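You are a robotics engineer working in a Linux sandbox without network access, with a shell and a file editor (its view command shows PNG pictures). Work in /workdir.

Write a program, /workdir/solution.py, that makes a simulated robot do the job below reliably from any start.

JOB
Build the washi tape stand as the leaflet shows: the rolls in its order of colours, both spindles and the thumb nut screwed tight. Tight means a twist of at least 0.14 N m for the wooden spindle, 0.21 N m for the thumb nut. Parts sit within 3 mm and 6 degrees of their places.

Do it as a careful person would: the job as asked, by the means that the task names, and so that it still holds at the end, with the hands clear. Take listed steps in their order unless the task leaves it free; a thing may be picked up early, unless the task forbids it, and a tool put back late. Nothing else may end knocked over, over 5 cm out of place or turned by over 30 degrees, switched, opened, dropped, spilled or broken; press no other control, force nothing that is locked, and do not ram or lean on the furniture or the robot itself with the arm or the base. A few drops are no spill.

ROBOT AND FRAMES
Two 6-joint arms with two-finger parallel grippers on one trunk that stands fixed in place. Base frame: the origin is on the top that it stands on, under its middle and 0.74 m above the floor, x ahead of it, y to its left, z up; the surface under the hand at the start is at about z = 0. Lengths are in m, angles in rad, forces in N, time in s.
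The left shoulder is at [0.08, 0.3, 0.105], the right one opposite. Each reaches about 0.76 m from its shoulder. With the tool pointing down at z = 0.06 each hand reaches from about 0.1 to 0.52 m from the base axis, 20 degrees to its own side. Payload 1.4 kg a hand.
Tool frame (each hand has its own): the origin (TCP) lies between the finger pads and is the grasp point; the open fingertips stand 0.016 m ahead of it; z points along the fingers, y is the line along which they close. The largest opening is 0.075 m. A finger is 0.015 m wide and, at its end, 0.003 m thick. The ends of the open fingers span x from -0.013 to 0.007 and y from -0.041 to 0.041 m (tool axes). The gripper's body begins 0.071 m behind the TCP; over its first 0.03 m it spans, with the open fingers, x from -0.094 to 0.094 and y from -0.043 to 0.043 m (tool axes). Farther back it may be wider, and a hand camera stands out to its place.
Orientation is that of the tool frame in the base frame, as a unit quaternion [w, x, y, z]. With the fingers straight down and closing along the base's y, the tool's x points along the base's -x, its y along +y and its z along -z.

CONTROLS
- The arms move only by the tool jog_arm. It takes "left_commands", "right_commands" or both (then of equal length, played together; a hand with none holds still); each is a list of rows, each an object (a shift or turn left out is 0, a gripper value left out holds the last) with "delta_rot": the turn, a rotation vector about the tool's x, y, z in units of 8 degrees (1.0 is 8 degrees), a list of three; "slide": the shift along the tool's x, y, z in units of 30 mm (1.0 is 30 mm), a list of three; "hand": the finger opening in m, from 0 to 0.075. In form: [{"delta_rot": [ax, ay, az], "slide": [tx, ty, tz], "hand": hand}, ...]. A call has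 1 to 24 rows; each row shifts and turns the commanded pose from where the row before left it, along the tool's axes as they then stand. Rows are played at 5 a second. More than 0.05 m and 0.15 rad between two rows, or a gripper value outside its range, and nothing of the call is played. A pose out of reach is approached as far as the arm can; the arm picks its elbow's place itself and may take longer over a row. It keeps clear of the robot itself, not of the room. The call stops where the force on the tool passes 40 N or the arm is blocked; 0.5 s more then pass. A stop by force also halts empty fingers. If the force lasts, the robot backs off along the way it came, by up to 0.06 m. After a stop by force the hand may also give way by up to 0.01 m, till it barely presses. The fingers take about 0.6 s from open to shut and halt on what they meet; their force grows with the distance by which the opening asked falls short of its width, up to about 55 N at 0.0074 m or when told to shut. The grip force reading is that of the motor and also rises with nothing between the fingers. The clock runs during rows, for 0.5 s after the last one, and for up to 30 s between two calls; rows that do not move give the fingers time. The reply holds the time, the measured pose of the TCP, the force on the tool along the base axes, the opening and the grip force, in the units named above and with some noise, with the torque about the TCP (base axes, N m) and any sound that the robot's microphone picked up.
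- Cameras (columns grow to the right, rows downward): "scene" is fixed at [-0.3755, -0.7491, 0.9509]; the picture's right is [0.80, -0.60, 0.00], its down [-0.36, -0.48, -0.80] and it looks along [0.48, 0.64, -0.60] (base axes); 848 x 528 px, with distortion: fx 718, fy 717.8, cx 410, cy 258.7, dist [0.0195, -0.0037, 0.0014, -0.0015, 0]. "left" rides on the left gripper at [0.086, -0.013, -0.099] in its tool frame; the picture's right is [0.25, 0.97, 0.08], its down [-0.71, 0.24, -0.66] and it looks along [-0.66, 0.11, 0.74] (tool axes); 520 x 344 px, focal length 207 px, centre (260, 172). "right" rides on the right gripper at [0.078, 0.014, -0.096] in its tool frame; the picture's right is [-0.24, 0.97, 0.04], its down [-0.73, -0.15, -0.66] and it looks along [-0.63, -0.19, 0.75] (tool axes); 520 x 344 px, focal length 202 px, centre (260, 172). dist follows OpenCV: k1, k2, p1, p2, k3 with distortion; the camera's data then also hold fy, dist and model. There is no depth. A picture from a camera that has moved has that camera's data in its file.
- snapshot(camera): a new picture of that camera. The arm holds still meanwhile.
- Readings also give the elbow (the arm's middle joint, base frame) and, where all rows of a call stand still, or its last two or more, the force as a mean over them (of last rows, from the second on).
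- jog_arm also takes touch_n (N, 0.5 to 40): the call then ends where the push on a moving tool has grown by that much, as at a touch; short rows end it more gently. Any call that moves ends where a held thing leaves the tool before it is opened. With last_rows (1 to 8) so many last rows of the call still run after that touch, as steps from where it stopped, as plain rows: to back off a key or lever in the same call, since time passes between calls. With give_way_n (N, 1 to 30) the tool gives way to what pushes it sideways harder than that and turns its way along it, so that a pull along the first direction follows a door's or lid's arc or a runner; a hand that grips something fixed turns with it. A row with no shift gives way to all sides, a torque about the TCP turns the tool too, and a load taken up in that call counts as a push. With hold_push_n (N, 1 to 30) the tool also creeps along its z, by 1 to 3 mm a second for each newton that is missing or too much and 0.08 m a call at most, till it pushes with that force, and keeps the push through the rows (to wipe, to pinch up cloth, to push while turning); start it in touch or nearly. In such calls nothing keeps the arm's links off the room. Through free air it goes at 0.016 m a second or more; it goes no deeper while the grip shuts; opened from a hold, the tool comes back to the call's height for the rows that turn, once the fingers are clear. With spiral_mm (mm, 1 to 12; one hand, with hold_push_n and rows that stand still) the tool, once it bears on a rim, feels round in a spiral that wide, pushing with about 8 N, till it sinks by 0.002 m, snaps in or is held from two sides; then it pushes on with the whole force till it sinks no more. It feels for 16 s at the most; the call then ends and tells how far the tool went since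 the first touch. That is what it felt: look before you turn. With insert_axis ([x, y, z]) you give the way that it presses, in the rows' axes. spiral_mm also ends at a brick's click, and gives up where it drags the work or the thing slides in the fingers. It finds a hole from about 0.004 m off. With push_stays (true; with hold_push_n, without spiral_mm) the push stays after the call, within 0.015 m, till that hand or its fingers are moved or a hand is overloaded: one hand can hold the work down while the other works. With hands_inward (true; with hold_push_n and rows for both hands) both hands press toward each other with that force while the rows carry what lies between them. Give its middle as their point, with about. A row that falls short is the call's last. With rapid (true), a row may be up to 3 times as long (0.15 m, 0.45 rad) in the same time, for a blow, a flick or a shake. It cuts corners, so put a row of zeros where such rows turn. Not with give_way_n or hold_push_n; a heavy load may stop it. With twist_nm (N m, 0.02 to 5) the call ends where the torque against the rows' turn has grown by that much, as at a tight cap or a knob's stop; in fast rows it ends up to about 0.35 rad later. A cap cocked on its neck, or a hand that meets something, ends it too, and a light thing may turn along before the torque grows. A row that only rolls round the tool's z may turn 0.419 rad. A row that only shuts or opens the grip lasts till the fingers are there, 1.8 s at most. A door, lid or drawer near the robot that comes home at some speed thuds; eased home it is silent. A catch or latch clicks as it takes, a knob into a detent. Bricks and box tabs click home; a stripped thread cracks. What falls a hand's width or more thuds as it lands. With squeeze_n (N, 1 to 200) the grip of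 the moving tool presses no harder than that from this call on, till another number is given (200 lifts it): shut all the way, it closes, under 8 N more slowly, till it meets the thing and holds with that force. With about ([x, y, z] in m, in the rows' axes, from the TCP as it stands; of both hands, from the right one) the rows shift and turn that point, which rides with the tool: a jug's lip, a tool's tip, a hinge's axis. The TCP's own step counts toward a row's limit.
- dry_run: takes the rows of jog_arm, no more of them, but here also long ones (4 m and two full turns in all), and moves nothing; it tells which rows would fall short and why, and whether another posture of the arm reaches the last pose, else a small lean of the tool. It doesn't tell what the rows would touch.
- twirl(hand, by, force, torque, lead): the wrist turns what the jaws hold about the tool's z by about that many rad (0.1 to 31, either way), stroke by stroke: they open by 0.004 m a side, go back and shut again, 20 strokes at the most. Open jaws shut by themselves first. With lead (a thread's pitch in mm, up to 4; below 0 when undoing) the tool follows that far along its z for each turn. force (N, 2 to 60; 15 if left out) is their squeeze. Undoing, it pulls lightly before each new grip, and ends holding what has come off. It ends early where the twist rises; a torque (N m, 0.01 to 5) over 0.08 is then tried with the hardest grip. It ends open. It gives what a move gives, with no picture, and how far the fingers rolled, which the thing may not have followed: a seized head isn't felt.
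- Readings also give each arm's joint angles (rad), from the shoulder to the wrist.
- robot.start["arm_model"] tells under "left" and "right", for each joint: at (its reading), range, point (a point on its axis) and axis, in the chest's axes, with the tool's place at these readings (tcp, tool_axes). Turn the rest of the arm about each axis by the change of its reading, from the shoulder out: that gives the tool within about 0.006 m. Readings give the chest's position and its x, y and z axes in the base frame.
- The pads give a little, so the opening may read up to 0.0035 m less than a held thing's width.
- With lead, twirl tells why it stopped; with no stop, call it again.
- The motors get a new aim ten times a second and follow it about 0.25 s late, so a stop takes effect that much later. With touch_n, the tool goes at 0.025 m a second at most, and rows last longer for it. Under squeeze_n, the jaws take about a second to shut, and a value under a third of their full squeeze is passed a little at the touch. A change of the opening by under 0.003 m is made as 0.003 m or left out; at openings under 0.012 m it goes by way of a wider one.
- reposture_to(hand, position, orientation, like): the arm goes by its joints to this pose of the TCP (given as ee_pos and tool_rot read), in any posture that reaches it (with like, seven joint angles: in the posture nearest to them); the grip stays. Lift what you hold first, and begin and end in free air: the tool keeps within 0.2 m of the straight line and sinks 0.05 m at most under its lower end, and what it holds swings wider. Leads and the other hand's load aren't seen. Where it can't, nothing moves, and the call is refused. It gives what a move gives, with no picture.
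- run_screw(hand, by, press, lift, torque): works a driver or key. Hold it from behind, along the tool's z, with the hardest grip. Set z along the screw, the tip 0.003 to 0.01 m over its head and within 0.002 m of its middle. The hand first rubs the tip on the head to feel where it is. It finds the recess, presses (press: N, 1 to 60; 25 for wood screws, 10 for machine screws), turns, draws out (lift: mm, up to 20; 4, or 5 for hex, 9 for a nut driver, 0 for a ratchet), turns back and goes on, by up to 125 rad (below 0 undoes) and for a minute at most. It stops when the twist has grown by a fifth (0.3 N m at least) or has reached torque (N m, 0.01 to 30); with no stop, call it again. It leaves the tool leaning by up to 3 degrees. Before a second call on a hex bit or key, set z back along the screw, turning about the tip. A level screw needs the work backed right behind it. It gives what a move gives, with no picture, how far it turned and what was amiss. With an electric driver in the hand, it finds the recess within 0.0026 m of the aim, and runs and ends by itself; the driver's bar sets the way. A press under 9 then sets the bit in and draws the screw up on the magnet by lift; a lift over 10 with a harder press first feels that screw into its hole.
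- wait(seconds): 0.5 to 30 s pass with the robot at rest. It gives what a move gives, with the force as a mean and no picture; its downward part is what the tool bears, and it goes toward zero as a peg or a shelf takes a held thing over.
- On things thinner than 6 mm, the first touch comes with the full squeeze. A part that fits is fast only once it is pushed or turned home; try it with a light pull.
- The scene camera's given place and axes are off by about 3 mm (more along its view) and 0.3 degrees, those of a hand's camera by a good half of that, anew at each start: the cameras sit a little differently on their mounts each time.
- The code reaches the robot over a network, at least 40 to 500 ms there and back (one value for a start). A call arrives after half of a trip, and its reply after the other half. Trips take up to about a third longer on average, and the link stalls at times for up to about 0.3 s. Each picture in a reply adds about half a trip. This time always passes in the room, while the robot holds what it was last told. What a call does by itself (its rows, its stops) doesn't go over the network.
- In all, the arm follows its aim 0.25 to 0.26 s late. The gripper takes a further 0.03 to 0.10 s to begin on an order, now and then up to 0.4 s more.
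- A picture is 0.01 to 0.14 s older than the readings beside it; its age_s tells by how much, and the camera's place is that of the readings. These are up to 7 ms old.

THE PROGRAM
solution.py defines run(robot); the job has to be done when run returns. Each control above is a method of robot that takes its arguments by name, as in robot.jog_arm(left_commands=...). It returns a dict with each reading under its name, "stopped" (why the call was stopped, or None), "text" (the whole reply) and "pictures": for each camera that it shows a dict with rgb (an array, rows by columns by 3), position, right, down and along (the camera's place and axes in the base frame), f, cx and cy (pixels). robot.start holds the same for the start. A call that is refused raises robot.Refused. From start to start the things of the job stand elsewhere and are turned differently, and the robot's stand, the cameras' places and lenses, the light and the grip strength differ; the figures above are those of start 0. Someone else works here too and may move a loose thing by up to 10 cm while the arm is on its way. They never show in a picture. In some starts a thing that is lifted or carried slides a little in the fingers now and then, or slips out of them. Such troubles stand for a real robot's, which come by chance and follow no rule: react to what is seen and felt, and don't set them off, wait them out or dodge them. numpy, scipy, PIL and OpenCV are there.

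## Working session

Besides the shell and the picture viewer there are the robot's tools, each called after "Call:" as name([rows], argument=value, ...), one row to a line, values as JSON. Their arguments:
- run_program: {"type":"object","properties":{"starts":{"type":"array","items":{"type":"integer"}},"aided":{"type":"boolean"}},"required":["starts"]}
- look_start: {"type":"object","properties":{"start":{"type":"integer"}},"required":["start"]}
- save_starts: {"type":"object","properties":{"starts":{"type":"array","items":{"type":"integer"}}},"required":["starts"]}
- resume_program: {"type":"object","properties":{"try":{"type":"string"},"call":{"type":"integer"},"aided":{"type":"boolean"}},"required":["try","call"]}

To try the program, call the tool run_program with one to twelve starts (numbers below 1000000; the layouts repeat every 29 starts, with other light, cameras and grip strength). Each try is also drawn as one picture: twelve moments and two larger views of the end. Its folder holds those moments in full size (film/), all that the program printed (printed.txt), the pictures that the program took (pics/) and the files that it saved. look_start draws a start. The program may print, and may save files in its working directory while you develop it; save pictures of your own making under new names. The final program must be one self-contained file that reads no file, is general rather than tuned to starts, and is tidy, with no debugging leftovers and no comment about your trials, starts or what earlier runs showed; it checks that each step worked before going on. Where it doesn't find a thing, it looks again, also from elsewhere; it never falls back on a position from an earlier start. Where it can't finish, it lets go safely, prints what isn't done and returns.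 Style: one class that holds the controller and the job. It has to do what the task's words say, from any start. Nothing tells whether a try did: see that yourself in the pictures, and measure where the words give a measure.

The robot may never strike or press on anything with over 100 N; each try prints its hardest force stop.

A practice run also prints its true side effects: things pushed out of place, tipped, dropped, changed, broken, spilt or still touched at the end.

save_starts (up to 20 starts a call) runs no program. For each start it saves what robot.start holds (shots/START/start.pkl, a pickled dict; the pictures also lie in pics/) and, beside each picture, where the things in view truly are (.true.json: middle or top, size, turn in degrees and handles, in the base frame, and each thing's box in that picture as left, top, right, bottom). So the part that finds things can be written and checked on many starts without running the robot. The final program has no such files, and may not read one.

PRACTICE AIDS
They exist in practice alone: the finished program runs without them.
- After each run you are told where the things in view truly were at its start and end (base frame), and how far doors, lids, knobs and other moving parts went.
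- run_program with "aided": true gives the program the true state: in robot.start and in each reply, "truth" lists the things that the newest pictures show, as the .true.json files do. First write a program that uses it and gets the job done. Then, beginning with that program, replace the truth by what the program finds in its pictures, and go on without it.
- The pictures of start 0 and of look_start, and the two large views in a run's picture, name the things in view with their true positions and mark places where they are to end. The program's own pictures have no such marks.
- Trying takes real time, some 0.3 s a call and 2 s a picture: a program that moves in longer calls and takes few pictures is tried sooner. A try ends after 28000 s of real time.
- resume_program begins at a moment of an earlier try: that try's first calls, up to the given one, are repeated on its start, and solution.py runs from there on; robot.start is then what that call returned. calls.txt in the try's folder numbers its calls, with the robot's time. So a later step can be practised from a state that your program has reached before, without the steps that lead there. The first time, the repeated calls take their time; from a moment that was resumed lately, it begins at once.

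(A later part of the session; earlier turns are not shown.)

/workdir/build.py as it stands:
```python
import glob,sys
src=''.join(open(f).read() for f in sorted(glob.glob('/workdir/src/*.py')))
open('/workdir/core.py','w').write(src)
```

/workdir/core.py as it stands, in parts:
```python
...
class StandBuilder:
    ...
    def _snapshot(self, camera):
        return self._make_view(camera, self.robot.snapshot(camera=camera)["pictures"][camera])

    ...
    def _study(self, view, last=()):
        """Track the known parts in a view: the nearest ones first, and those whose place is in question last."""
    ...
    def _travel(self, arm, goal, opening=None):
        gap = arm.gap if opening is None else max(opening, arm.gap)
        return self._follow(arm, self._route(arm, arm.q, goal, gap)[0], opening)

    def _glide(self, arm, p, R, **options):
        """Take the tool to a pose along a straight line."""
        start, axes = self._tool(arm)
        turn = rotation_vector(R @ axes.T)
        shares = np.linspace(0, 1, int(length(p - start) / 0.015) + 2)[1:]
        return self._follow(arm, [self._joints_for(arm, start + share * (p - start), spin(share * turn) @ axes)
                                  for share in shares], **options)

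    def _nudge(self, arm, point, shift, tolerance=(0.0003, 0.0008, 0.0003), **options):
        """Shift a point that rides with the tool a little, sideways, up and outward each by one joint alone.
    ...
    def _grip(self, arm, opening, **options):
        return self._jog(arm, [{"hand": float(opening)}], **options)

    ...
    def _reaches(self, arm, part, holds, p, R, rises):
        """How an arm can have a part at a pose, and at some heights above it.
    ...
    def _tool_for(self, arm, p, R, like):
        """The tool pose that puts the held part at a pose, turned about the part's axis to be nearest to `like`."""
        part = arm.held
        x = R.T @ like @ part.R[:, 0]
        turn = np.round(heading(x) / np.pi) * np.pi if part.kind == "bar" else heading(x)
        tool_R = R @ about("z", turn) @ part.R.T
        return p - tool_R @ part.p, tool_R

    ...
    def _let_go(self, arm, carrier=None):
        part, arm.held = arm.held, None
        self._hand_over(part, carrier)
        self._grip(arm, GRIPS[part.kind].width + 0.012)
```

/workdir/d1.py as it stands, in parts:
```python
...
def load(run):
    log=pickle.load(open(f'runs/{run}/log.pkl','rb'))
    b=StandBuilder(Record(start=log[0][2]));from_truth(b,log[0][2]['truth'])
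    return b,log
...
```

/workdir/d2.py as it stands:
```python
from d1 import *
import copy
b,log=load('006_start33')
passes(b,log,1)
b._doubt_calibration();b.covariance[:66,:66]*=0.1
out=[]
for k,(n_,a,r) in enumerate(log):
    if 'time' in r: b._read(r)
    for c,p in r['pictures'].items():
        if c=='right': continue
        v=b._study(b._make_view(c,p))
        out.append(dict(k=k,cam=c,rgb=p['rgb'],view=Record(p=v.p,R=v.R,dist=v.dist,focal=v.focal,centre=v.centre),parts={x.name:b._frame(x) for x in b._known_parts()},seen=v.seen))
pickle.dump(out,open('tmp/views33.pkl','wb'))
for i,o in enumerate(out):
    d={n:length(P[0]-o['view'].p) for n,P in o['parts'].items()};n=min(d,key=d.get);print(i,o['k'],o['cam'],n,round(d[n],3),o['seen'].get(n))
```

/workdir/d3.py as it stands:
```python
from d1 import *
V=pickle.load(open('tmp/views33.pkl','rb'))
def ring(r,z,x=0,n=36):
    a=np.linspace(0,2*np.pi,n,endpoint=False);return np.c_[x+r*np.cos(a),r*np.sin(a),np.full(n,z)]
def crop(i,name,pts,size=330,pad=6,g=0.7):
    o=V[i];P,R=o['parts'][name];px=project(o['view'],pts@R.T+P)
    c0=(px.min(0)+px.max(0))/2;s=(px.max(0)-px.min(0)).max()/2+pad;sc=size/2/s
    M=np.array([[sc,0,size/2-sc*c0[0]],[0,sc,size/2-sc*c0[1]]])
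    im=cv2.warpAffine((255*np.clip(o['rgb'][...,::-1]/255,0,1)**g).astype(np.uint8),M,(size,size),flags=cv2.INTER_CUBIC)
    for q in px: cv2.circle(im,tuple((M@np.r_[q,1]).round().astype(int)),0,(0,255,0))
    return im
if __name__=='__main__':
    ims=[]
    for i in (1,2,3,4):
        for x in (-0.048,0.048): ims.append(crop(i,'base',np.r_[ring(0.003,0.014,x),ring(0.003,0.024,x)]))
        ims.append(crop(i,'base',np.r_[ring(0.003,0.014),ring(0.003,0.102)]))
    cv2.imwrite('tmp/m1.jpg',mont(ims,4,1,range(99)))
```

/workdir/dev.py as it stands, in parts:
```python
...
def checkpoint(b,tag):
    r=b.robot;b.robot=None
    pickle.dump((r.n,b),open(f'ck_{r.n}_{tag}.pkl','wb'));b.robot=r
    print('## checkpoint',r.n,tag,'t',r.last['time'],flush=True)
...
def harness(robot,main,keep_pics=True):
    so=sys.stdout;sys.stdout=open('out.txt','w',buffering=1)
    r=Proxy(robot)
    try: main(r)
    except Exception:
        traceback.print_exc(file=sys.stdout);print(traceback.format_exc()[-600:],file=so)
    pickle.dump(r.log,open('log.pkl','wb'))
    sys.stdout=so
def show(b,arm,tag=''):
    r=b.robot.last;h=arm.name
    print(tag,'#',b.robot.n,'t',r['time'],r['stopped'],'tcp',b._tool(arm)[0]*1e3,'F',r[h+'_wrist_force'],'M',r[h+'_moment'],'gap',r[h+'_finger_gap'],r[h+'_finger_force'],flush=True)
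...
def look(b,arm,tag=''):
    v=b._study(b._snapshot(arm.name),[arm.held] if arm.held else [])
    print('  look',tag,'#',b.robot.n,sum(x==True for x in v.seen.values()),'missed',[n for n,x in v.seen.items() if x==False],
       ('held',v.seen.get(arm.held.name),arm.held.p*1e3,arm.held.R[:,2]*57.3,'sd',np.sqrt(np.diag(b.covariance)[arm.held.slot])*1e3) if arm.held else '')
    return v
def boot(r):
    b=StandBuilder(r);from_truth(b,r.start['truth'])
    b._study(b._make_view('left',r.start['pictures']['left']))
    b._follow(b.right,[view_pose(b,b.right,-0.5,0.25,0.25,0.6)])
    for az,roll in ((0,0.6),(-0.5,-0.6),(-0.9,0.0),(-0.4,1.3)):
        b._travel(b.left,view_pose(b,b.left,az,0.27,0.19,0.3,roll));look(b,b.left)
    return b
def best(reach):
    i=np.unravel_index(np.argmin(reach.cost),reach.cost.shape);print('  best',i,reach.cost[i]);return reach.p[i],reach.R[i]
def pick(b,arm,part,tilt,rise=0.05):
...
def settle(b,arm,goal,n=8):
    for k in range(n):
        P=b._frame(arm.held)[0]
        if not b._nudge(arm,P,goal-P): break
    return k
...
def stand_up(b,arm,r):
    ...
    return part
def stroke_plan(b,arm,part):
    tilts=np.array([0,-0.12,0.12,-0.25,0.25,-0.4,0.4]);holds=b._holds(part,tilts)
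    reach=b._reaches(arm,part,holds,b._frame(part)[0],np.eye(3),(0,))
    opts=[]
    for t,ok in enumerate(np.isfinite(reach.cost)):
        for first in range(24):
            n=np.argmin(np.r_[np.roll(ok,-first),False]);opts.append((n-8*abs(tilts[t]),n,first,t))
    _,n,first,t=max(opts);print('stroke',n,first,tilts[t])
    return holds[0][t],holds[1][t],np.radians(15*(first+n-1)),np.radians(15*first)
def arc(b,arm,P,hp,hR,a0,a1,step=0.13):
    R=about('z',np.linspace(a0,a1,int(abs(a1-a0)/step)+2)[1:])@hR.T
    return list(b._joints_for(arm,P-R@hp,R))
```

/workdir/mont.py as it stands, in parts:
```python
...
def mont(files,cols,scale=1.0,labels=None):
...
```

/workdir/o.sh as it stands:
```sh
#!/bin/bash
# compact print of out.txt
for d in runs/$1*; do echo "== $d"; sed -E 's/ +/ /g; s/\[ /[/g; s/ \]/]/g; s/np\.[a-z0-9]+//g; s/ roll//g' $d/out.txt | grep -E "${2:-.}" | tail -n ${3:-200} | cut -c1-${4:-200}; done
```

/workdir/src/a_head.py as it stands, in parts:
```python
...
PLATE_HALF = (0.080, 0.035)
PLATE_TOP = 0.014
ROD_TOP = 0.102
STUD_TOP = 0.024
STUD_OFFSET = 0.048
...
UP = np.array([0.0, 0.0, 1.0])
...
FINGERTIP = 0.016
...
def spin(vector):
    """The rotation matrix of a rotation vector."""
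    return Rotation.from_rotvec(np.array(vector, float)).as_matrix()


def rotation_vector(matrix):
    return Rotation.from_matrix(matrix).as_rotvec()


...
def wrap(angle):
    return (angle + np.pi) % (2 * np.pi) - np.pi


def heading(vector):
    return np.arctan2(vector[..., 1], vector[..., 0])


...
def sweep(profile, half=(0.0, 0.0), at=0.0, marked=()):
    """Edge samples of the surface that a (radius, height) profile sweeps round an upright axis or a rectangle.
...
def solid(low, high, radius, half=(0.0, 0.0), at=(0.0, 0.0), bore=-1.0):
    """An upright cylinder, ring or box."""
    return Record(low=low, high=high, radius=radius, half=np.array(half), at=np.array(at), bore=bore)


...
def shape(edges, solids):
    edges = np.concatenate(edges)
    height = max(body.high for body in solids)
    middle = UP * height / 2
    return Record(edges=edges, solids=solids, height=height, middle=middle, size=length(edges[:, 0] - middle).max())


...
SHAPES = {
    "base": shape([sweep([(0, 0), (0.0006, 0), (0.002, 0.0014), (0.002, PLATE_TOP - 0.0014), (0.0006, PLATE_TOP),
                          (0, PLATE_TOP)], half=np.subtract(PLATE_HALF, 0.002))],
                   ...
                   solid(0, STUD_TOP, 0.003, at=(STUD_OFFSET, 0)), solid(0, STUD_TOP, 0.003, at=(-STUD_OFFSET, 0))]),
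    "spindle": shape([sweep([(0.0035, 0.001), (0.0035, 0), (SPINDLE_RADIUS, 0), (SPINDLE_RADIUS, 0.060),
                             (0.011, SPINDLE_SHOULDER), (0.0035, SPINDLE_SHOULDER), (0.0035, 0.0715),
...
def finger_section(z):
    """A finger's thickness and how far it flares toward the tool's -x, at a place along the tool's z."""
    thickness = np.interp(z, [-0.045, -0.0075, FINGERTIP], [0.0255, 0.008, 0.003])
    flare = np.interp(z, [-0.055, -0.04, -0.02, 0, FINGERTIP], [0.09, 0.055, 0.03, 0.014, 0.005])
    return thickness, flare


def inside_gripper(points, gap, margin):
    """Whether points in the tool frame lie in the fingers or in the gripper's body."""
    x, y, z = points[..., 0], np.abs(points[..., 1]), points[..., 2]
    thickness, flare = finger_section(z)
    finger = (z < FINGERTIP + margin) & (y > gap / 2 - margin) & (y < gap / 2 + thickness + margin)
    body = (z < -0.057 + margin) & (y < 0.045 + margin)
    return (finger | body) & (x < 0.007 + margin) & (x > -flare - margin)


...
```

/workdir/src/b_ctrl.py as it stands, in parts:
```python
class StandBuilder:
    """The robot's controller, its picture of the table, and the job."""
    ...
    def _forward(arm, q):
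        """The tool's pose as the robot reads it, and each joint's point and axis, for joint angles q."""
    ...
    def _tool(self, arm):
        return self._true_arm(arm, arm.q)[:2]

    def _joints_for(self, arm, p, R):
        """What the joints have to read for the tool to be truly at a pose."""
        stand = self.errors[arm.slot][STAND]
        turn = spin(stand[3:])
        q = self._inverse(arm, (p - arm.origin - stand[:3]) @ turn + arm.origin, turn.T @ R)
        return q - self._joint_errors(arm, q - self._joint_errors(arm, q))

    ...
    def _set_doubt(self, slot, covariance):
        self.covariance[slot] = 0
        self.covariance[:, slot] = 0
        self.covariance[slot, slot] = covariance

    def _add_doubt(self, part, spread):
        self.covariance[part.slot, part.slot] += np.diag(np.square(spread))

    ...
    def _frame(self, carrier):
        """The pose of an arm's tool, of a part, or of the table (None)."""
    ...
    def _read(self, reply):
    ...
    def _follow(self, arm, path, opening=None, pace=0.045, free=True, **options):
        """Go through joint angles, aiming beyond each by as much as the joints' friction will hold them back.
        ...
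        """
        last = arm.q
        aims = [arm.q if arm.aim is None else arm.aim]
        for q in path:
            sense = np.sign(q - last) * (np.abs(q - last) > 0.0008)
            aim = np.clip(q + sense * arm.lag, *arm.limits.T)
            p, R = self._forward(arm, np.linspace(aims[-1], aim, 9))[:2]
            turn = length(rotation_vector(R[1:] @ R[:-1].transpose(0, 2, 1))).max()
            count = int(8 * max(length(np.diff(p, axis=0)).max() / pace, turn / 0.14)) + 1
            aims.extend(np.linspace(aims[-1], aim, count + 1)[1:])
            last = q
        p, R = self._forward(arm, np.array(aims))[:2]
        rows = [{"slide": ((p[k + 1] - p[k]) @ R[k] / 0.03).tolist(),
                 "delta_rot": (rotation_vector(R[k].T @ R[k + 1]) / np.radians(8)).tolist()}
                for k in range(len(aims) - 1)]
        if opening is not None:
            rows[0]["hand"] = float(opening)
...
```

```bash
cd /workdir && ./o.sh 013 | grep -v checkpoint
```

```text
== runs/013_start4
stroke 16 14 0.0
first # 51 t 58.7 None tcp [345.71 124.96 81.82] F [-1.0, 0.6, 2.1] M [-0.22, -0.18, 0.02] gap 0.0268 26.6
0 z 19.8 True [([0.344, 0.124, 0.059], 152.0), ([0.347, 0.172, 0.049], -94.0)]
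 t 76.8 None short 0.001 [-1.52 -1.06 -1.23] [1.13 0.44 -1.73] [1.9 -2.1 0.5] [0.14, 0.13, 0.04] 0.0272 13.1
1 z 18.9 True [([0.344, 0.124, 0.058], -71.0), ([0.347, 0.172, 0.049], -94.0)]
 t 97.2 None short 0.012 [-1.33 -2.24 0.4] [2.56 1.25 -0.73] [1.5 -1.9 0.9] [-0.02, 0.07, 0.06] 0.0272 11.5
2 z 18.0 True [([0.344, 0.124, 0.058], 65.0), ([0.347, 0.172, 0.049], -94.0)]
 t 115.8 None short 0.015 [-1.54 -2.31 -0.03] [2.51 1.43 -0.84] [-0.1 -0.2 0.6] [-0.06, -0.05, 0.03] 0.0272 11.2
3 z 17.6 True [([0.344, 0.124, 0.057], -159.0), ([0.347, 0.172, 0.049], -94.0)]
 t 134.7 None short 0.004 [-0.3 -2.15 0.02] [2.68 1.53 -0.5] [1.5 -1.8 1.2] [0.0, 0.08, 0.04] 0.0272 11.2
4 z 16.6 True [([0.344, 0.124, 0.057], -24.0), ([0.347, 0.172, 0.049], -94.0)]
 t 146.9 stopped in row 5 (left hand): the torque grew by the amount asked; the commanded pose is now the measured one short 3.502 [-0.63 -1.66 0.04] [-1.85 -1.07 0.32] [1.3 -0.8 1.7] [-0.06, -0.1, -0
5 z 17.7 True [([0.344, 0.124, 0.056], -49.0), ([0.347, 0.172, 0.049], -94.0)]
 t 152.9 stopped in row 4 (left hand): the torque grew by the amount asked; the commanded pose is now the measured one short 3.664 [-4.89 1.63 -3.3] [-2.05 0.74 -2.68] [1. -0.3 1.2] [-0.11, -0.11, -0.
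6 z 17.9 True [([0.343, 0.124, 0.056], -64.0), ([0.347, 0.172, 0.049], -95.0)]
 t 158.9 stopped in row 5 (left hand): the torque grew by the amount asked; the commanded pose is now the measured one short 3.598 [-2.02 0.32 -2.45] [-2.62 0.56 -1.41] [-0.4 -0.4 1.8] [-0.09, -0.12, 
7 z 18.2 True [([0.342, 0.124, 0.056], -89.0), ([0.346, 0.172, 0.049], -95.0)]
 t 173.1 None short 0.012 [-1.08 0.13 -0.67] [0.1 1.98 -1.39] [2. -2.5 0.7] [0.05, 0.1, 0.05] 0.0274 10.3
8 z 16.4 True [([0.342, 0.124, 0.056], 45.0), ([0.346, 0.172, 0.049], -95.0)]
 t 193.9 None short 0.039 [6.33 4.98 6.79] [23.93 9.82 3.12] [3.8 0.7 1.] [0.03, 0.02, 0.0] 0.0274 7.9
9 z 16.4 False [([0.36, 0.13, 0.055], -158.0), ([0.356, 0.177, 0.049], -86.0)]
 t 214.2 None short -0.023 [42.74 -15.22 6.03] [-3.81 -20.13 -2.73] [2. -5.7 1.8] [0.04, 0.06, 0.05] 0.0 42.4
10 z 16.4 False [([0.345, 0.127, 0.055], -179.0), ([0.347, 0.174, 0.049], -93.0)]
 t 234.9 None short 0.040 [4.34 4.23 3.22] [22.55 13.53 0.81] [5.2 1.5 -1.3] [-0.02, -0.02, 0.06] 0.0272 10.3
11 z 16.4 False [([0.357, 0.131, 0.054], -92.0), ([0.354, 0.179, 0.049], -86.0)]
 t 254.4 None short -0.011 [40.07 -18.05 7.09] [-7.46 -14.61 -1.62] [-0.8 -5.8 3.1] [0.03, 0.02, 0.04] 0.0 1.2
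12 z 16.4 False [([0.347, 0.129, 0.054], 164.0), ([0.348, 0.177, 0.049], -91.0)]
 t 266.9 stopped in row 4 (left hand): the torque grew by the amount asked; the commanded pose is now the measured one short 3.585 [-5.84 0.5 -6.89] [-3.62 0.41 -6.22] [1.7 -0.6 1.2] [0.02, -0.02, 0.0
13 z 16.4 False [([0.344, 0.13, 0.054], 149.0), ([0.346, 0.178, 0.049], -92.0)]
 t 280.2 None short 0.032 [-2.73 0.48 -2.38] [5.45 8.09 -1.82] [2.8 0.5 0.5] [-0.15, -0.13, 0.05] 0.0274 10.0
14 z 16.4 False [([0.344, 0.13, 0.053], -69.0), ([0.346, 0.178, 0.049], -92.0)]
 t 293.7 stopped in row 7 (left hand): the torque grew by the amount asked; the commanded pose is now the measured one short 3.259 [-1.99 1.02 -1.14] [-3.42 3.72 -1.22] [0.1 -0.9 1.] [-0.08, -0.03, -0
15 z 16.4 False [([0.344, 0.13, 0.053], -106.0), ([0.346, 0.178, 0.049], -92.0)]
 t 301.7 stopped in row 8 (left hand): the torque grew by the amount asked; the commanded pose is now the measured one short 3.226 [-3.04 -1.6 -1.98] [-9.4 0.4 -0.75] [1.9 -1.2 1.6] [-0.06, -0.04, -0.
16 z 16.4 False [([0.344, 0.13, 0.053], -107.0), ([0.346, 0.178, 0.049], -92.0)]
 t 308.2 stopped in row 3 (left hand): the torque grew by the amount asked; the commanded pose is now the measured one short 3.638 [-2.54 -2.16 -2.03] [-5.67 -3.14 -1.71] [2.1 -0.6 0.9] [-0.05, -0.04,
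17 z 21.2 True [([0.344, 0.13, 0.053], -107.0), ([0.346, 0.178, 0.049], -92.0)]
 t 324.9 None short 0.025 [-2.43 0.53 -1.78] [-1.6 4.55 -1.14] [1.2 -1. 1.6] [-0.1, -0.05, 0.14] 0.0272 8.1
18 z 21.2 False [([0.344, 0.13, 0.053], -107.0), ([0.346, 0.178, 0.049], -92.0)]
 t 337.6 stopped in row 5 (left hand): the torque grew by the amount asked; the commanded pose is now the measured one short 3.636 [-0.64 3.67 -2.49] [-0.22 6.02 -2.25] [2.5 0. 0.9] [-0.08, -0.09, -0.
19 z 17.5 True [([0.344, 0.13, 0.053], -108.0), ([0.346, 0.178, 0.049], -92.0)]
 t 343.1 stopped in row 3 (left hand): the torque grew by the amount asked; the commanded pose is now the measured one short 3.887 [-1.32 3.99 -2.87] [-0.76 2.53 -2.48] [1.5 0.1 0.9] [-0.05, -0.09, -0
20 z 20.5 True [([0.344, 0.13, 0.053], -109.0), ([0.346, 0.178, 0.049], -92.0)]
 t 349.1 stopped in row 4 (left hand): the torque grew by the amount asked; the commanded pose is now the measured one short 3.605 [0.97 -0.49 0.59] [-3.25 0.35 2.02] [-0.4 -0.7 1.3] [0.01, -0.04, -0.
```

```bash
cd /workdir && cat > f2.py <<'EOF'
from dev import *
log=pickle.load(open(f'runs/{sys.argv[1]}/log.pkl','rb'))
b=StandBuilder(Record(start=log[0][2]));arm=b.left
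p,R=b._forward(arm,arm.q)[:2];t=0
for i,(n,k,r) in enumerate(log):
    if n!='jog_arm' or 'left_commands' not in k: continue
    p0=p
    for row in k['left_commands']:
        p=p+R@np.array(row.get('slide',[0,0,0]))*0.03;R=R@spin(np.array(row.get('delta_rot',[0,0,0]))*np.radians(8))
    b._read(r);P,A=b._forward(arm,arm.q)[:2]
    if int(sys.argv[2])<=i<int(sys.argv[3]): print(i,len(k['left_commands']),'dt %.1f'%(r['time']-t),'cmd',p*1e3,'err',(P-p)*1e3,rotation_vector(A@R.T)*1e3,'q',arm.q,(r['stopped'] or '')[:20],[l for l in r['text'].split('\n') if not l.startswith(('left_','right_','chest','time','left joints','stopped'))])
    t=r['time']
    if r['stopped']: p,R=P,A
EOF
python3 f2.py 013_start4 42 72 | sed -E 's/ +/ /g'
```

```text
43 3 dt 1.7 cmd [345.6 123.95 77.62] err [-1.1 0.65 -2.92] [ 8.07 12.25 -2.44] q [0.44 0.22 1.78 1.16 1.61 1.78] []
44 1 dt 1.8 cmd [345.6 123.95 77.62] err [-0.6 0.85 -3.12] [7.71 9.32 4.37] q [0.44 0.22 1.78 1.15 1.61 1.79] []
45 24 dt 1.5 cmd [345.97 125.77 83.46] err [-2.27 -1.47 -7.56] [ -42.41 -77.28 2717.34] q [0.44 0.28 1.7 1.18 1.61 1.45] stopped in row 5 (le []
46 1 dt 1.1 cmd [343.7 124.3 75.9] err [-1. 0.4 -1.7] [ 0.81 2.75 -1.69] q [0.44 0.27 1.71 1.18 1.61 1.45] []
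48 3 dt 1.6 cmd [345.8 123.83 80. ] err [-1.2 0.37 -3.1 ] [5.53 8.93 1.52] q [0.44 0.21 1.78 1.16 1.61 1.78] []
49 1 dt 2.4 cmd [345.8 123.83 80. ] err [-1.5 0.37 -3.2 ] [ 4.31 10.47 2.77] q [0.44 0.21 1.78 1.16 1.61 1.78] []
50 24 dt 7.1 cmd [345.98 125.44 84.57] err [-2.48 1.16 -4.57] [ 2.79 15.61 20.65] q [ 0.68 0.32 1.63 1.19 1.6 -1.02] []
51 7 dt 2.0 cmd [348.01 127.15 84.27] err [-1.91 0.65 -4.17] [ 8.46 10.09 17.75] q [ 0.69 0.19 1.81 1.15 1.61 -1.9 ] []
52 1 dt 1.1 cmd [348.01 127.15 84.27] err [-2.01 0.45 -4.27] [10.45 10.68 13.39] q [ 0.69 0.19 1.81 1.15 1.61 -1.9 ] []
54 24 dt 5.9 cmd [345.35 125.58 80.44] err [-1.25 -0.18 -4.64] [ 5.19 13.77 -5.36] q [0.48 0.37 1.58 1.2 1.61 0.79] []
55 8 dt 2.2 cmd [345.9 125. 79.13] err [4.3 3.9 3.57] [ 21.3 -31.13 -56.75] q [0.44 0.2 1.76 1.15 1.64 1.71] []
56 1 dt 1.9 cmd [345.9 125. 79.13] err [12.7 -1.3 2.77] [ -2.82 -60.78 6.48] q [0.44 0.2 1.77 1.11 1.64 1.77] []
57 24 dt 7.6 cmd [344.45 126.69 79.82] err [15.45 10.01 3.38] [ 39.25 -65.92 24.75] q [ 0.66 0.33 1.63 1.16 1.68 -1.02] []
58 7 dt 2.1 cmd [346.46 128.45 79.49] err [18.84 5.55 3.61] [ 27.12 -80.37 30.97] q [ 0.67 0.19 1.8 1.1 1.68 -1.89] []
59 1 dt 1.1 cmd [346.46 128.45 79.49] err [ 6.54 0.05 -1.49] [ 3.4 -32.8 11.89] q [ 0.68 0.19 1.82 1.11 1.63 -1.89] []
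61 24 dt 6.0 cmd [342.91 123.79 76.92] err [ 37.79 -25.09 2.48] [ -99.48 -153.22 6.19] q [0.48 0.37 1.56 1.04 1.59 0.83] []
62 8 dt 2.3 cmd [343.7 123.45 75.74] err [ 37.7 -11.65 5.96] [ -46.51 -146.42 24.19] q [0.44 0.22 1.76 1.02 1.63 1.81] []
63 1 dt 2.6 cmd [343.7 123.45 75.74] err [19.5 -5.05 1.86] [-21.66 -77.93 24.58] q [0.44 0.21 1.78 1.08 1.62 1.81] []
64 24 dt 6.0 cmd [340.11 127.67 78.9 ] err [ 8.49 -18.67 -1.9 ] [-71.06 -38.02 2.35] q [ 0.68 0.34 1.61 1.13 1.57 -0.9 ] []
65 8 dt 2.3 cmd [342.44 129.77 78.53] err [ 0.36 -20.27 -2.03] [-66.98 -2.66 -20.04] q [ 0.71 0.19 1.81 1.11 1.55 -1.91] []
66 1 dt 1.3 cmd [342.44 129.77 78.53] err [ 9.06 -37.47 0.47] [-137.71 -38.78 -41.22] q [ 0.71 0.19 1.81 1.05 1.52 -1.92] []
68 24 dt 5.8 cmd [339.23 129.4 74.89] err [-3.13 -0.9 -4.09] [ 2.28 13.59 -6.84] q [0.47 0.36 1.62 1.21 1.61 0.91] []
69 7 dt 2.1 cmd [339.63 128.85 73.49] err [ 8.77 -0.85 5.41] [ 7.02 -59.27 -49.66] q [0.45 0.2 1.78 1.14 1.65 1.74] []
70 1 dt 1.6 cmd [339.63 128.85 73.49] err [15.67 -5.05 4.11] [-20.31 -77.49 5.62] q [0.44 0.2 1.78 1.11 1.63 1.79] []
71 24 dt 7.9 cmd [340.04 129.78 77.28] err [17.56 10.82 3.22] [ 35.33 -72.98 28.16] q [ 0.65 0.33 1.64 1.17 1.67 -1.02] []
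```

```bash
cd /workdir && export OMP_NUM_THREADS=1 OPENBLAS_NUM_THREADS=1 && python3 - <<'EOF'
s=open('src/a_head.py').read()
s=s.replace("PLATE_TOP = 0.014","PLATE_TOP = 0.018")
s=s.replace('''        thickness, flare = finger_section(z)
        across =''','''        thickness, flare = min(0.003 + 0.37 * (FINGERTIP - z), 0.026), 0.005 + 1.22 * (FINGERTIP - z)
        across =''')
open('src/a_head.py','w').write(s)
EOF
python3 build.py; python3 d2.py >/dev/null; cat > d4.py <<'EOF'
from d3 import *
ims=[]
def box(z,n=30):
    u=np.linspace(-1,1,n);o=np.ones(n);P=np.r_[np.c_[u,o],np.c_[u,-o],np.c_[o,u],np.c_[-o,u]]*[0.08,0.035];return np.c_[P,np.full(len(P),z)]
for i in (1,2,4,5): ims.append(crop(i,'base',np.r_[box(0),box(0.018)]))
for i in (1,3):
    for x in (-0.048,0.048): ims.append(crop(i,'base',np.r_[ring(0.0025,0.018,x),ring(0.0025,0.027,x)]))
for i in (1,3,2,4): ims.append(crop(i,'base',np.r_[ring(0.0025,0.0925),ring(0.0025,0.1015)]))
cv2.imwrite('tmp/m1.jpg',mont(ims,4,1,range(99)),[1,97])
print([(i,[n for n,x in o['seen'].items() if x==False]) for i,o in enumerate(V)])
EOF
sed -i 's/round().astype(int)),0,(0,255,0))/round().astype(int)),1,(0,255,0))/' d3.py; python3 d4.py
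```

```text
[(0, ['purple roll', 'pink roll']), (1, []), (2, []), (3, ['purple roll']), (4, ['pink roll']), (5, []), (6, []), (7, []), (8, ['thumb nut', 'base']), (9, []), (10, []), (11, []), (12, ['thumb nut', 'blue roll']), (13, []), (14, []), (15, []), (16, ['blue roll']), (17, ['pink roll']), (18, []), (19, []), (20, []), (21, []), (22, []), (23, []), (24, ['thumb nut', 'blue roll', 'spindle 2', 'yellow roll', 'base', 'green roll', 'orange roll', 'keeper bar', 'pink roll']), (25, []), (26, ['thumb nut', 'blue roll', 'spindle 2', 'yellow roll', 'base', 'green roll', 'orange roll', 'keeper bar', 'pink roll']), (27, []), (28, ['thumb nut', 'blue roll', 'spindle 2', 'yellow roll', 'base', 'green roll', 'orange roll', 'pink roll']), (29, ['purple roll']), (30, ['thumb nut', 'blue roll', 'spindle 2', 'yellow roll', 'base', 'green roll', 'orange roll', 'keeper bar', 'pink roll']), (31, ['purple roll'])]
```

View /workdir/tmp/m1.jpg

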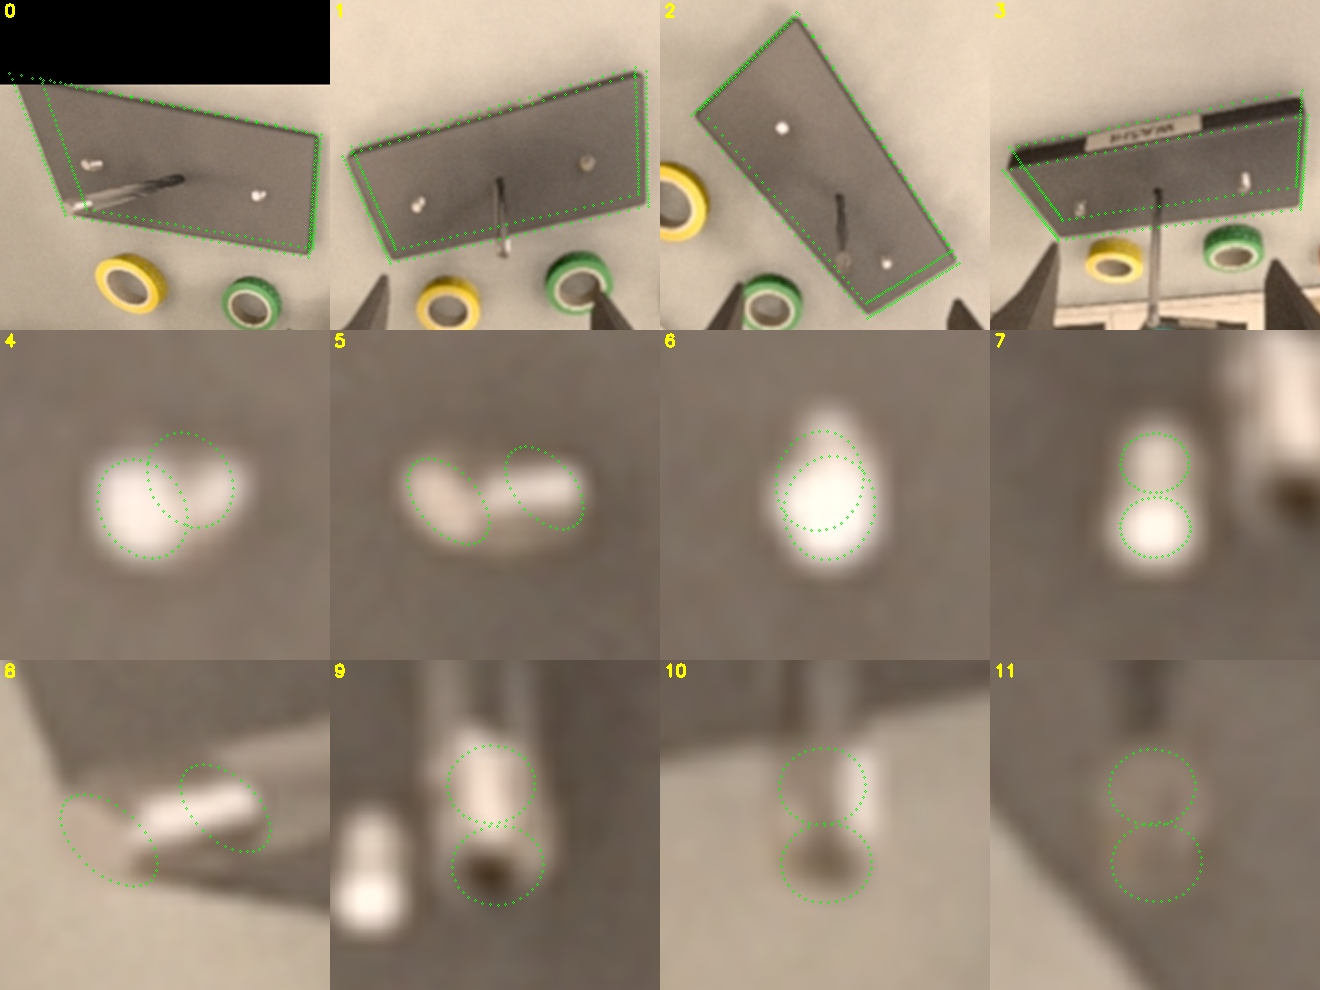

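```bash
cd /workdir && python3 - <<'EOF'
s=open('src/a_head.py').read()
s=s.replace("STUD_TOP = 0.024","STUD_TOP = 0.027").replace("ROD_TOP = 0.102","ROD_TOP = 0.1015")
i=s.index('    "base": shape(');j=s.index('    "spindle": shape(')
s=s[:i]+'''    "base": shape([sweep([(-0.001, 0.003), (0, 0.003), (0, PLATE_TOP), (-0.001, PLATE_TOP)], half=PLATE_HALF)],
                  [solid(0.003, PLATE_TOP, 0, PLATE_HALF), solid(0, ROD_TOP, 0.003),
                   solid(0, STUD_TOP, 0.003, at=(STUD_OFFSET, 0)), solid(0, STUD_TOP, 0.003, at=(-STUD_OFFSET, 0))]),
'''+s[j:]
open('src/a_head.py','w').write(s)
s=open('src/b_ctrl.py').read()
s=s.replace("turn / 0.14))","turn / (0.3 if options.get('rapid') else 0.14)))")
open('src/b_ctrl.py','w').write(s)
EOF
python3 build.py
cat > solution.py <<'EOF'
import sys,glob; sys.path.insert(0,'/workdir')
from dev import *
def main(r):
    b=boot(r);arm=b.left
    if abs(b.base.p[1]-0.172)<0.01:
        part=stand_up(b,arm,r);X=STUD_OFFSET;top=STUD_TOP;word='spindle'
    else: part=b.nut;X=0;top=ROD_TOP;word='nut'
    pick(b,arm,part,0.0,0.04)
    seat=lambda z,x=0,y=0:b._frame(b.base)[0]+b._frame(b.base)[1]@[X,0,z]+[x,y,0]
    def where(): return (b._frame(part)[0]-seat(0))*1e3
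    def T(): 
        t=[t for t in r.truth if word in t['name'] and t['tilt']<45]+[t for t in r.truth if 'base' in t['name']]
        return [(x['centre'],x['yaw']) for x in t]
    p,R=best(b._reaches(arm,part,(part.p[None],part.R[None]),seat(top-0.009),np.eye(3),(0,0.025)))
    b._travel(arm,b._joints_for(arm,p+0.025*UP,R));look(b,arm)
    offs=[(rr*np.cos(a),rr*np.sin(a)) for rr,n in((0.0035,3),(0.0025,4),(0.0015,4)) for a in np.arange(n)*2*np.pi/n]+[(0,0)]
    for i,(x,y) in enumerate(offs):
        b._glide(arm,*b._tool_for(arm,seat(top+0.003,x,y),np.eye(3),R))
        if i==0: look(b,arm);print(where(),T())
        k=settle(b,arm,seat(top+0.003,x,y));w=where();P=b._frame(part)[0]
        b._nudge(arm,P,UP*(top-0.008-P[2]),(1,0,1),free=False);print(i,'n',k,w,'->',where(),arm.force)
    look(b,arm);print(T())
    hp,hR,a0,a1=stroke_plan(b,arm,part,seat(top-0.012))
    def ang(): return (a0+a1)/2+wrap(heading((b._tool(arm)[1]@hR)[:,0])-(a0+a1)/2)
    b._follow(arm,arc(b,arm,seat(top-0.006),hp,hR,ang(),a1),free=False);show(b,arm,'first');print(where())
    P,R=b._tool(arm)
    for d in ([0,0,0.005],[0,0.008,0.003],[0,0,0]): b._glide(arm,P+d,R,free=False);print('test',d,where(),arm.force)
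    b._let_go(arm,b.base);part.p=np.array([X,0,top-0.003]);part.R=np.eye(3);b._set_doubt(part.slot,np.diag(np.square([1e-4,1e-4,0.001,1e-3,1e-3,1e-3])))
    for k in range(25):
        b._add_doubt(part,[0,0,0.0006,0,0,0]);b._add_doubt(b.base,[0.001,0.001,0,0,0,0.01]);v=b._study(b._snapshot('left'));print(k,'z',round(part.p[2]*1e3,1),v.seen.get(part.name),T())
        P=b._frame(part)[0]
        b._follow(arm,arc(b,arm,P,hp,hR,ang(),a0,0.27)+arc(b,arm,P,hp,hR,a0,a0-0.05),rapid=True);e0=(b._tool(arm)[0]+b._tool(arm)[1]@hp-P)*1e3
        b._grip(arm,0,squeeze_n=15)
        st=b._follow(arm,arc(b,arm,P,hp,hR,a0-0.05,a1,0.27),free=False,twist_nm=0.2,rapid=True)
        print('   t',r.last['time'],(st or '')[:17],'short %.3f'%(ang()-a1),e0,arm.force,r.last['left_moment'],arm.gap,r.last['left_finger_force'])
        if r.last['left_moment'][2]>0.13: break
        b._grip(arm,0.04)
    checkpoint(b,'seated')
def run(robot): harness(robot,main)
EOF
sed -i 's/def stroke_plan(b,arm,part):/def stroke_plan(b,arm,part,P):/; s/reach=b._reaches(arm,part,holds,b._frame(part)\[0\],np.eye(3),(0,))/reach=b._reaches(arm,part,holds,P,np.eye(3),(0,0.012))/' dev.py
```

```text
(no output)
```

Call:
run_program(starts=[4,8], aided=true)

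```text
start 4: the program ran to its end; ended at 407 s after 270 calls; force stops 0; side effects: none; picture: runs/014_start4/film.png
truly, at the start (base frame, m): iron stand base middle [0.347, 0.172, 0.049], turned -94.0 degrees; brass tube middle [0.218, 0.248, 0.031], turned -50.0 degrees; red dotty washi roll middle [0.166, 0.341, 0.006], turned 44.0 degrees; orange dotty washi roll middle [0.468, 0.283, 0.006], turned 30.0 degrees; yellow dotty washi roll middle [0.427, 0.11, 0.006], turned 102.0 degrees; green dotty washi roll middle [0.436, 0.201, 0.006], turned -41.0 degrees; teal dotty washi roll middle [0.224, 0.362, 0.006], turned 131.0 degrees; blue dotty washi roll middle [0.255, 0.008, 0.006], turned 159.0 degrees; purple dotty washi roll middle [0.306, -0.057, 0.006], turned -53.0 degrees; pink dotty washi roll middle [0.159, 0.459, 0.006], turned 9.0 degrees; keeper bar middle [0.345, 0.379, 0.004], turned -171.0 degrees; wooden spindle middle [0.144, 0.23, 0.013], turned -158.0 degrees; wooden spindle middle [0.198, 0.111, 0.013], turned 101.0 degrees; thumb nut middle [0.153, 0.03, 0.006], turned 22.0 degrees; starry backing board middle [0.366, -0.355, 0.014], turned -97.0 degrees; brass press cap middle [0.334, -0.24, 0.005], turned 100.0 degrees
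truly, at the end (base frame, m): iron stand base middle [0.347, 0.172, 0.049], turned -94.0 degrees; brass tube middle [0.218, 0.248, 0.031], turned -50.0 degrees; red dotty washi roll middle [0.166, 0.341, 0.006], turned 44.0 degrees; yellow dotty washi roll middle [0.434, 0.104, 0.006], turned 107.0 degrees; green dotty washi roll middle [0.436, 0.201, 0.006], turned -41.0 degrees; teal dotty washi roll middle [0.224, 0.362, 0.006], turned 131.0 degrees; blue dotty washi roll middle [0.255, 0.008, 0.006], turned 159.0 degrees; purple dotty washi roll middle [0.306, -0.057, 0.006], turned -53.0 degrees; pink dotty washi roll middle [0.159, 0.459, 0.006], turned 9.0 degrees; keeper bar middle [0.345, 0.379, 0.004], turned -171.0 degrees; wooden spindle middle [0.144, 0.23, 0.013], turned -158.0 degrees; wooden spindle middle [0.412, 0.135, 0.013], turned 144.0 degrees; thumb nut middle [0.153, 0.03, 0.006], turned 22.0 degrees; plaque back middle [0.257, -0.342, 0.026], turned -97.0 degrees; starry backing board middle [0.366, -0.355, 0.014], turned -97.0 degrees; washi stand leaflet middle [0.613, 0.113, 0.131], turned -94.0 degrees

start 8: the program ran to its end; ended at 263 s after 179 calls; force stops 0; side effects: washi nut is still touched; picture: runs/014_start8/film.png
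truly, at the start (base frame, m): iron stand base middle [0.33, 0.302, 0.045], turned -80.0 degrees; brass tube middle [0.241, 0.16, 0.026], turned -116.0 degrees; red dotty washi roll middle [0.325, 0.02, 0.002], turned 93.0 degrees; orange dotty washi roll middle [0.118, 0.511, 0.002], turned -73.0 degrees; yellow dotty washi roll middle [0.337, 0.536, 0.002], turned 77.0 degrees; green dotty washi roll middle [0.11, -0.01, 0.002], turned 49.0 degrees; teal dotty washi roll middle [0.311, 0.484, 0.002], turned 54.0 degrees; blue dotty washi roll middle [0.423, 0.344, 0.002], turned 10.0 degrees; purple dotty washi roll middle [0.421, 0.061, 0.002], turned -132.0 degrees; pink dotty washi roll middle [0.206, 0.126, 0.002], turned 142.0 degrees; keeper bar middle [0.141, 0.371, -0.001], turned 86.0 degrees; wooden spindle middle [0.336, 0.149, 0.008], turned 21.0 degrees; wooden spindle middle [0.449, 0.243, 0.008], turned -85.0 degrees; thumb nut middle [0.181, 0.201, 0.001], turned -179.0 degrees; starry backing board middle [0.381, -0.246, 0.01], turned -94.0 degrees; shaker plaque leaflet middle [0.571, -0.3, 0.127], turned -94.0 degrees
truly, at the end (base frame, m): iron stand base middle [0.329, 0.302, 0.045], turned -80.0 degrees; brass tube middle [0.241, 0.16, 0.026], turned -116.0 degrees; red dotty washi roll middle [0.325, 0.02, 0.002], turned 93.0 degrees; orange dotty washi roll middle [0.118, 0.511, 0.002], turned -73.0 degrees; yellow dotty washi roll middle [0.337, 0.536, 0.002], turned 77.0 degrees; green dotty washi roll middle [0.11, -0.01, 0.002], turned 49.0 degrees; teal dotty washi roll middle [0.311, 0.484, 0.002], turned 54.0 degrees; blue dotty washi roll middle [0.423, 0.344, 0.002], turned 10.0 degrees; purple dotty washi roll middle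 [0.421, 0.061, 0.002], turned -132.0 degrees; pink dotty washi roll middle [0.206, 0.126, 0.002], turned 142.0 degrees; keeper bar middle [0.141, 0.371, -0.001], turned 86.0 degrees; wooden spindle middle [0.336, 0.149, 0.008], turned 21.0 degrees; wooden spindle middle [0.449, 0.243, 0.008], turned -85.0 degrees; thumb nut middle [0.329, 0.302, 0.094], turned -30.0 degrees; clear pane middle [0.276, -0.444, 0.01], turned -94.0 degrees; thick spacer frame middle [0.186, -0.437, 0.013], turned -94.0 degrees
```

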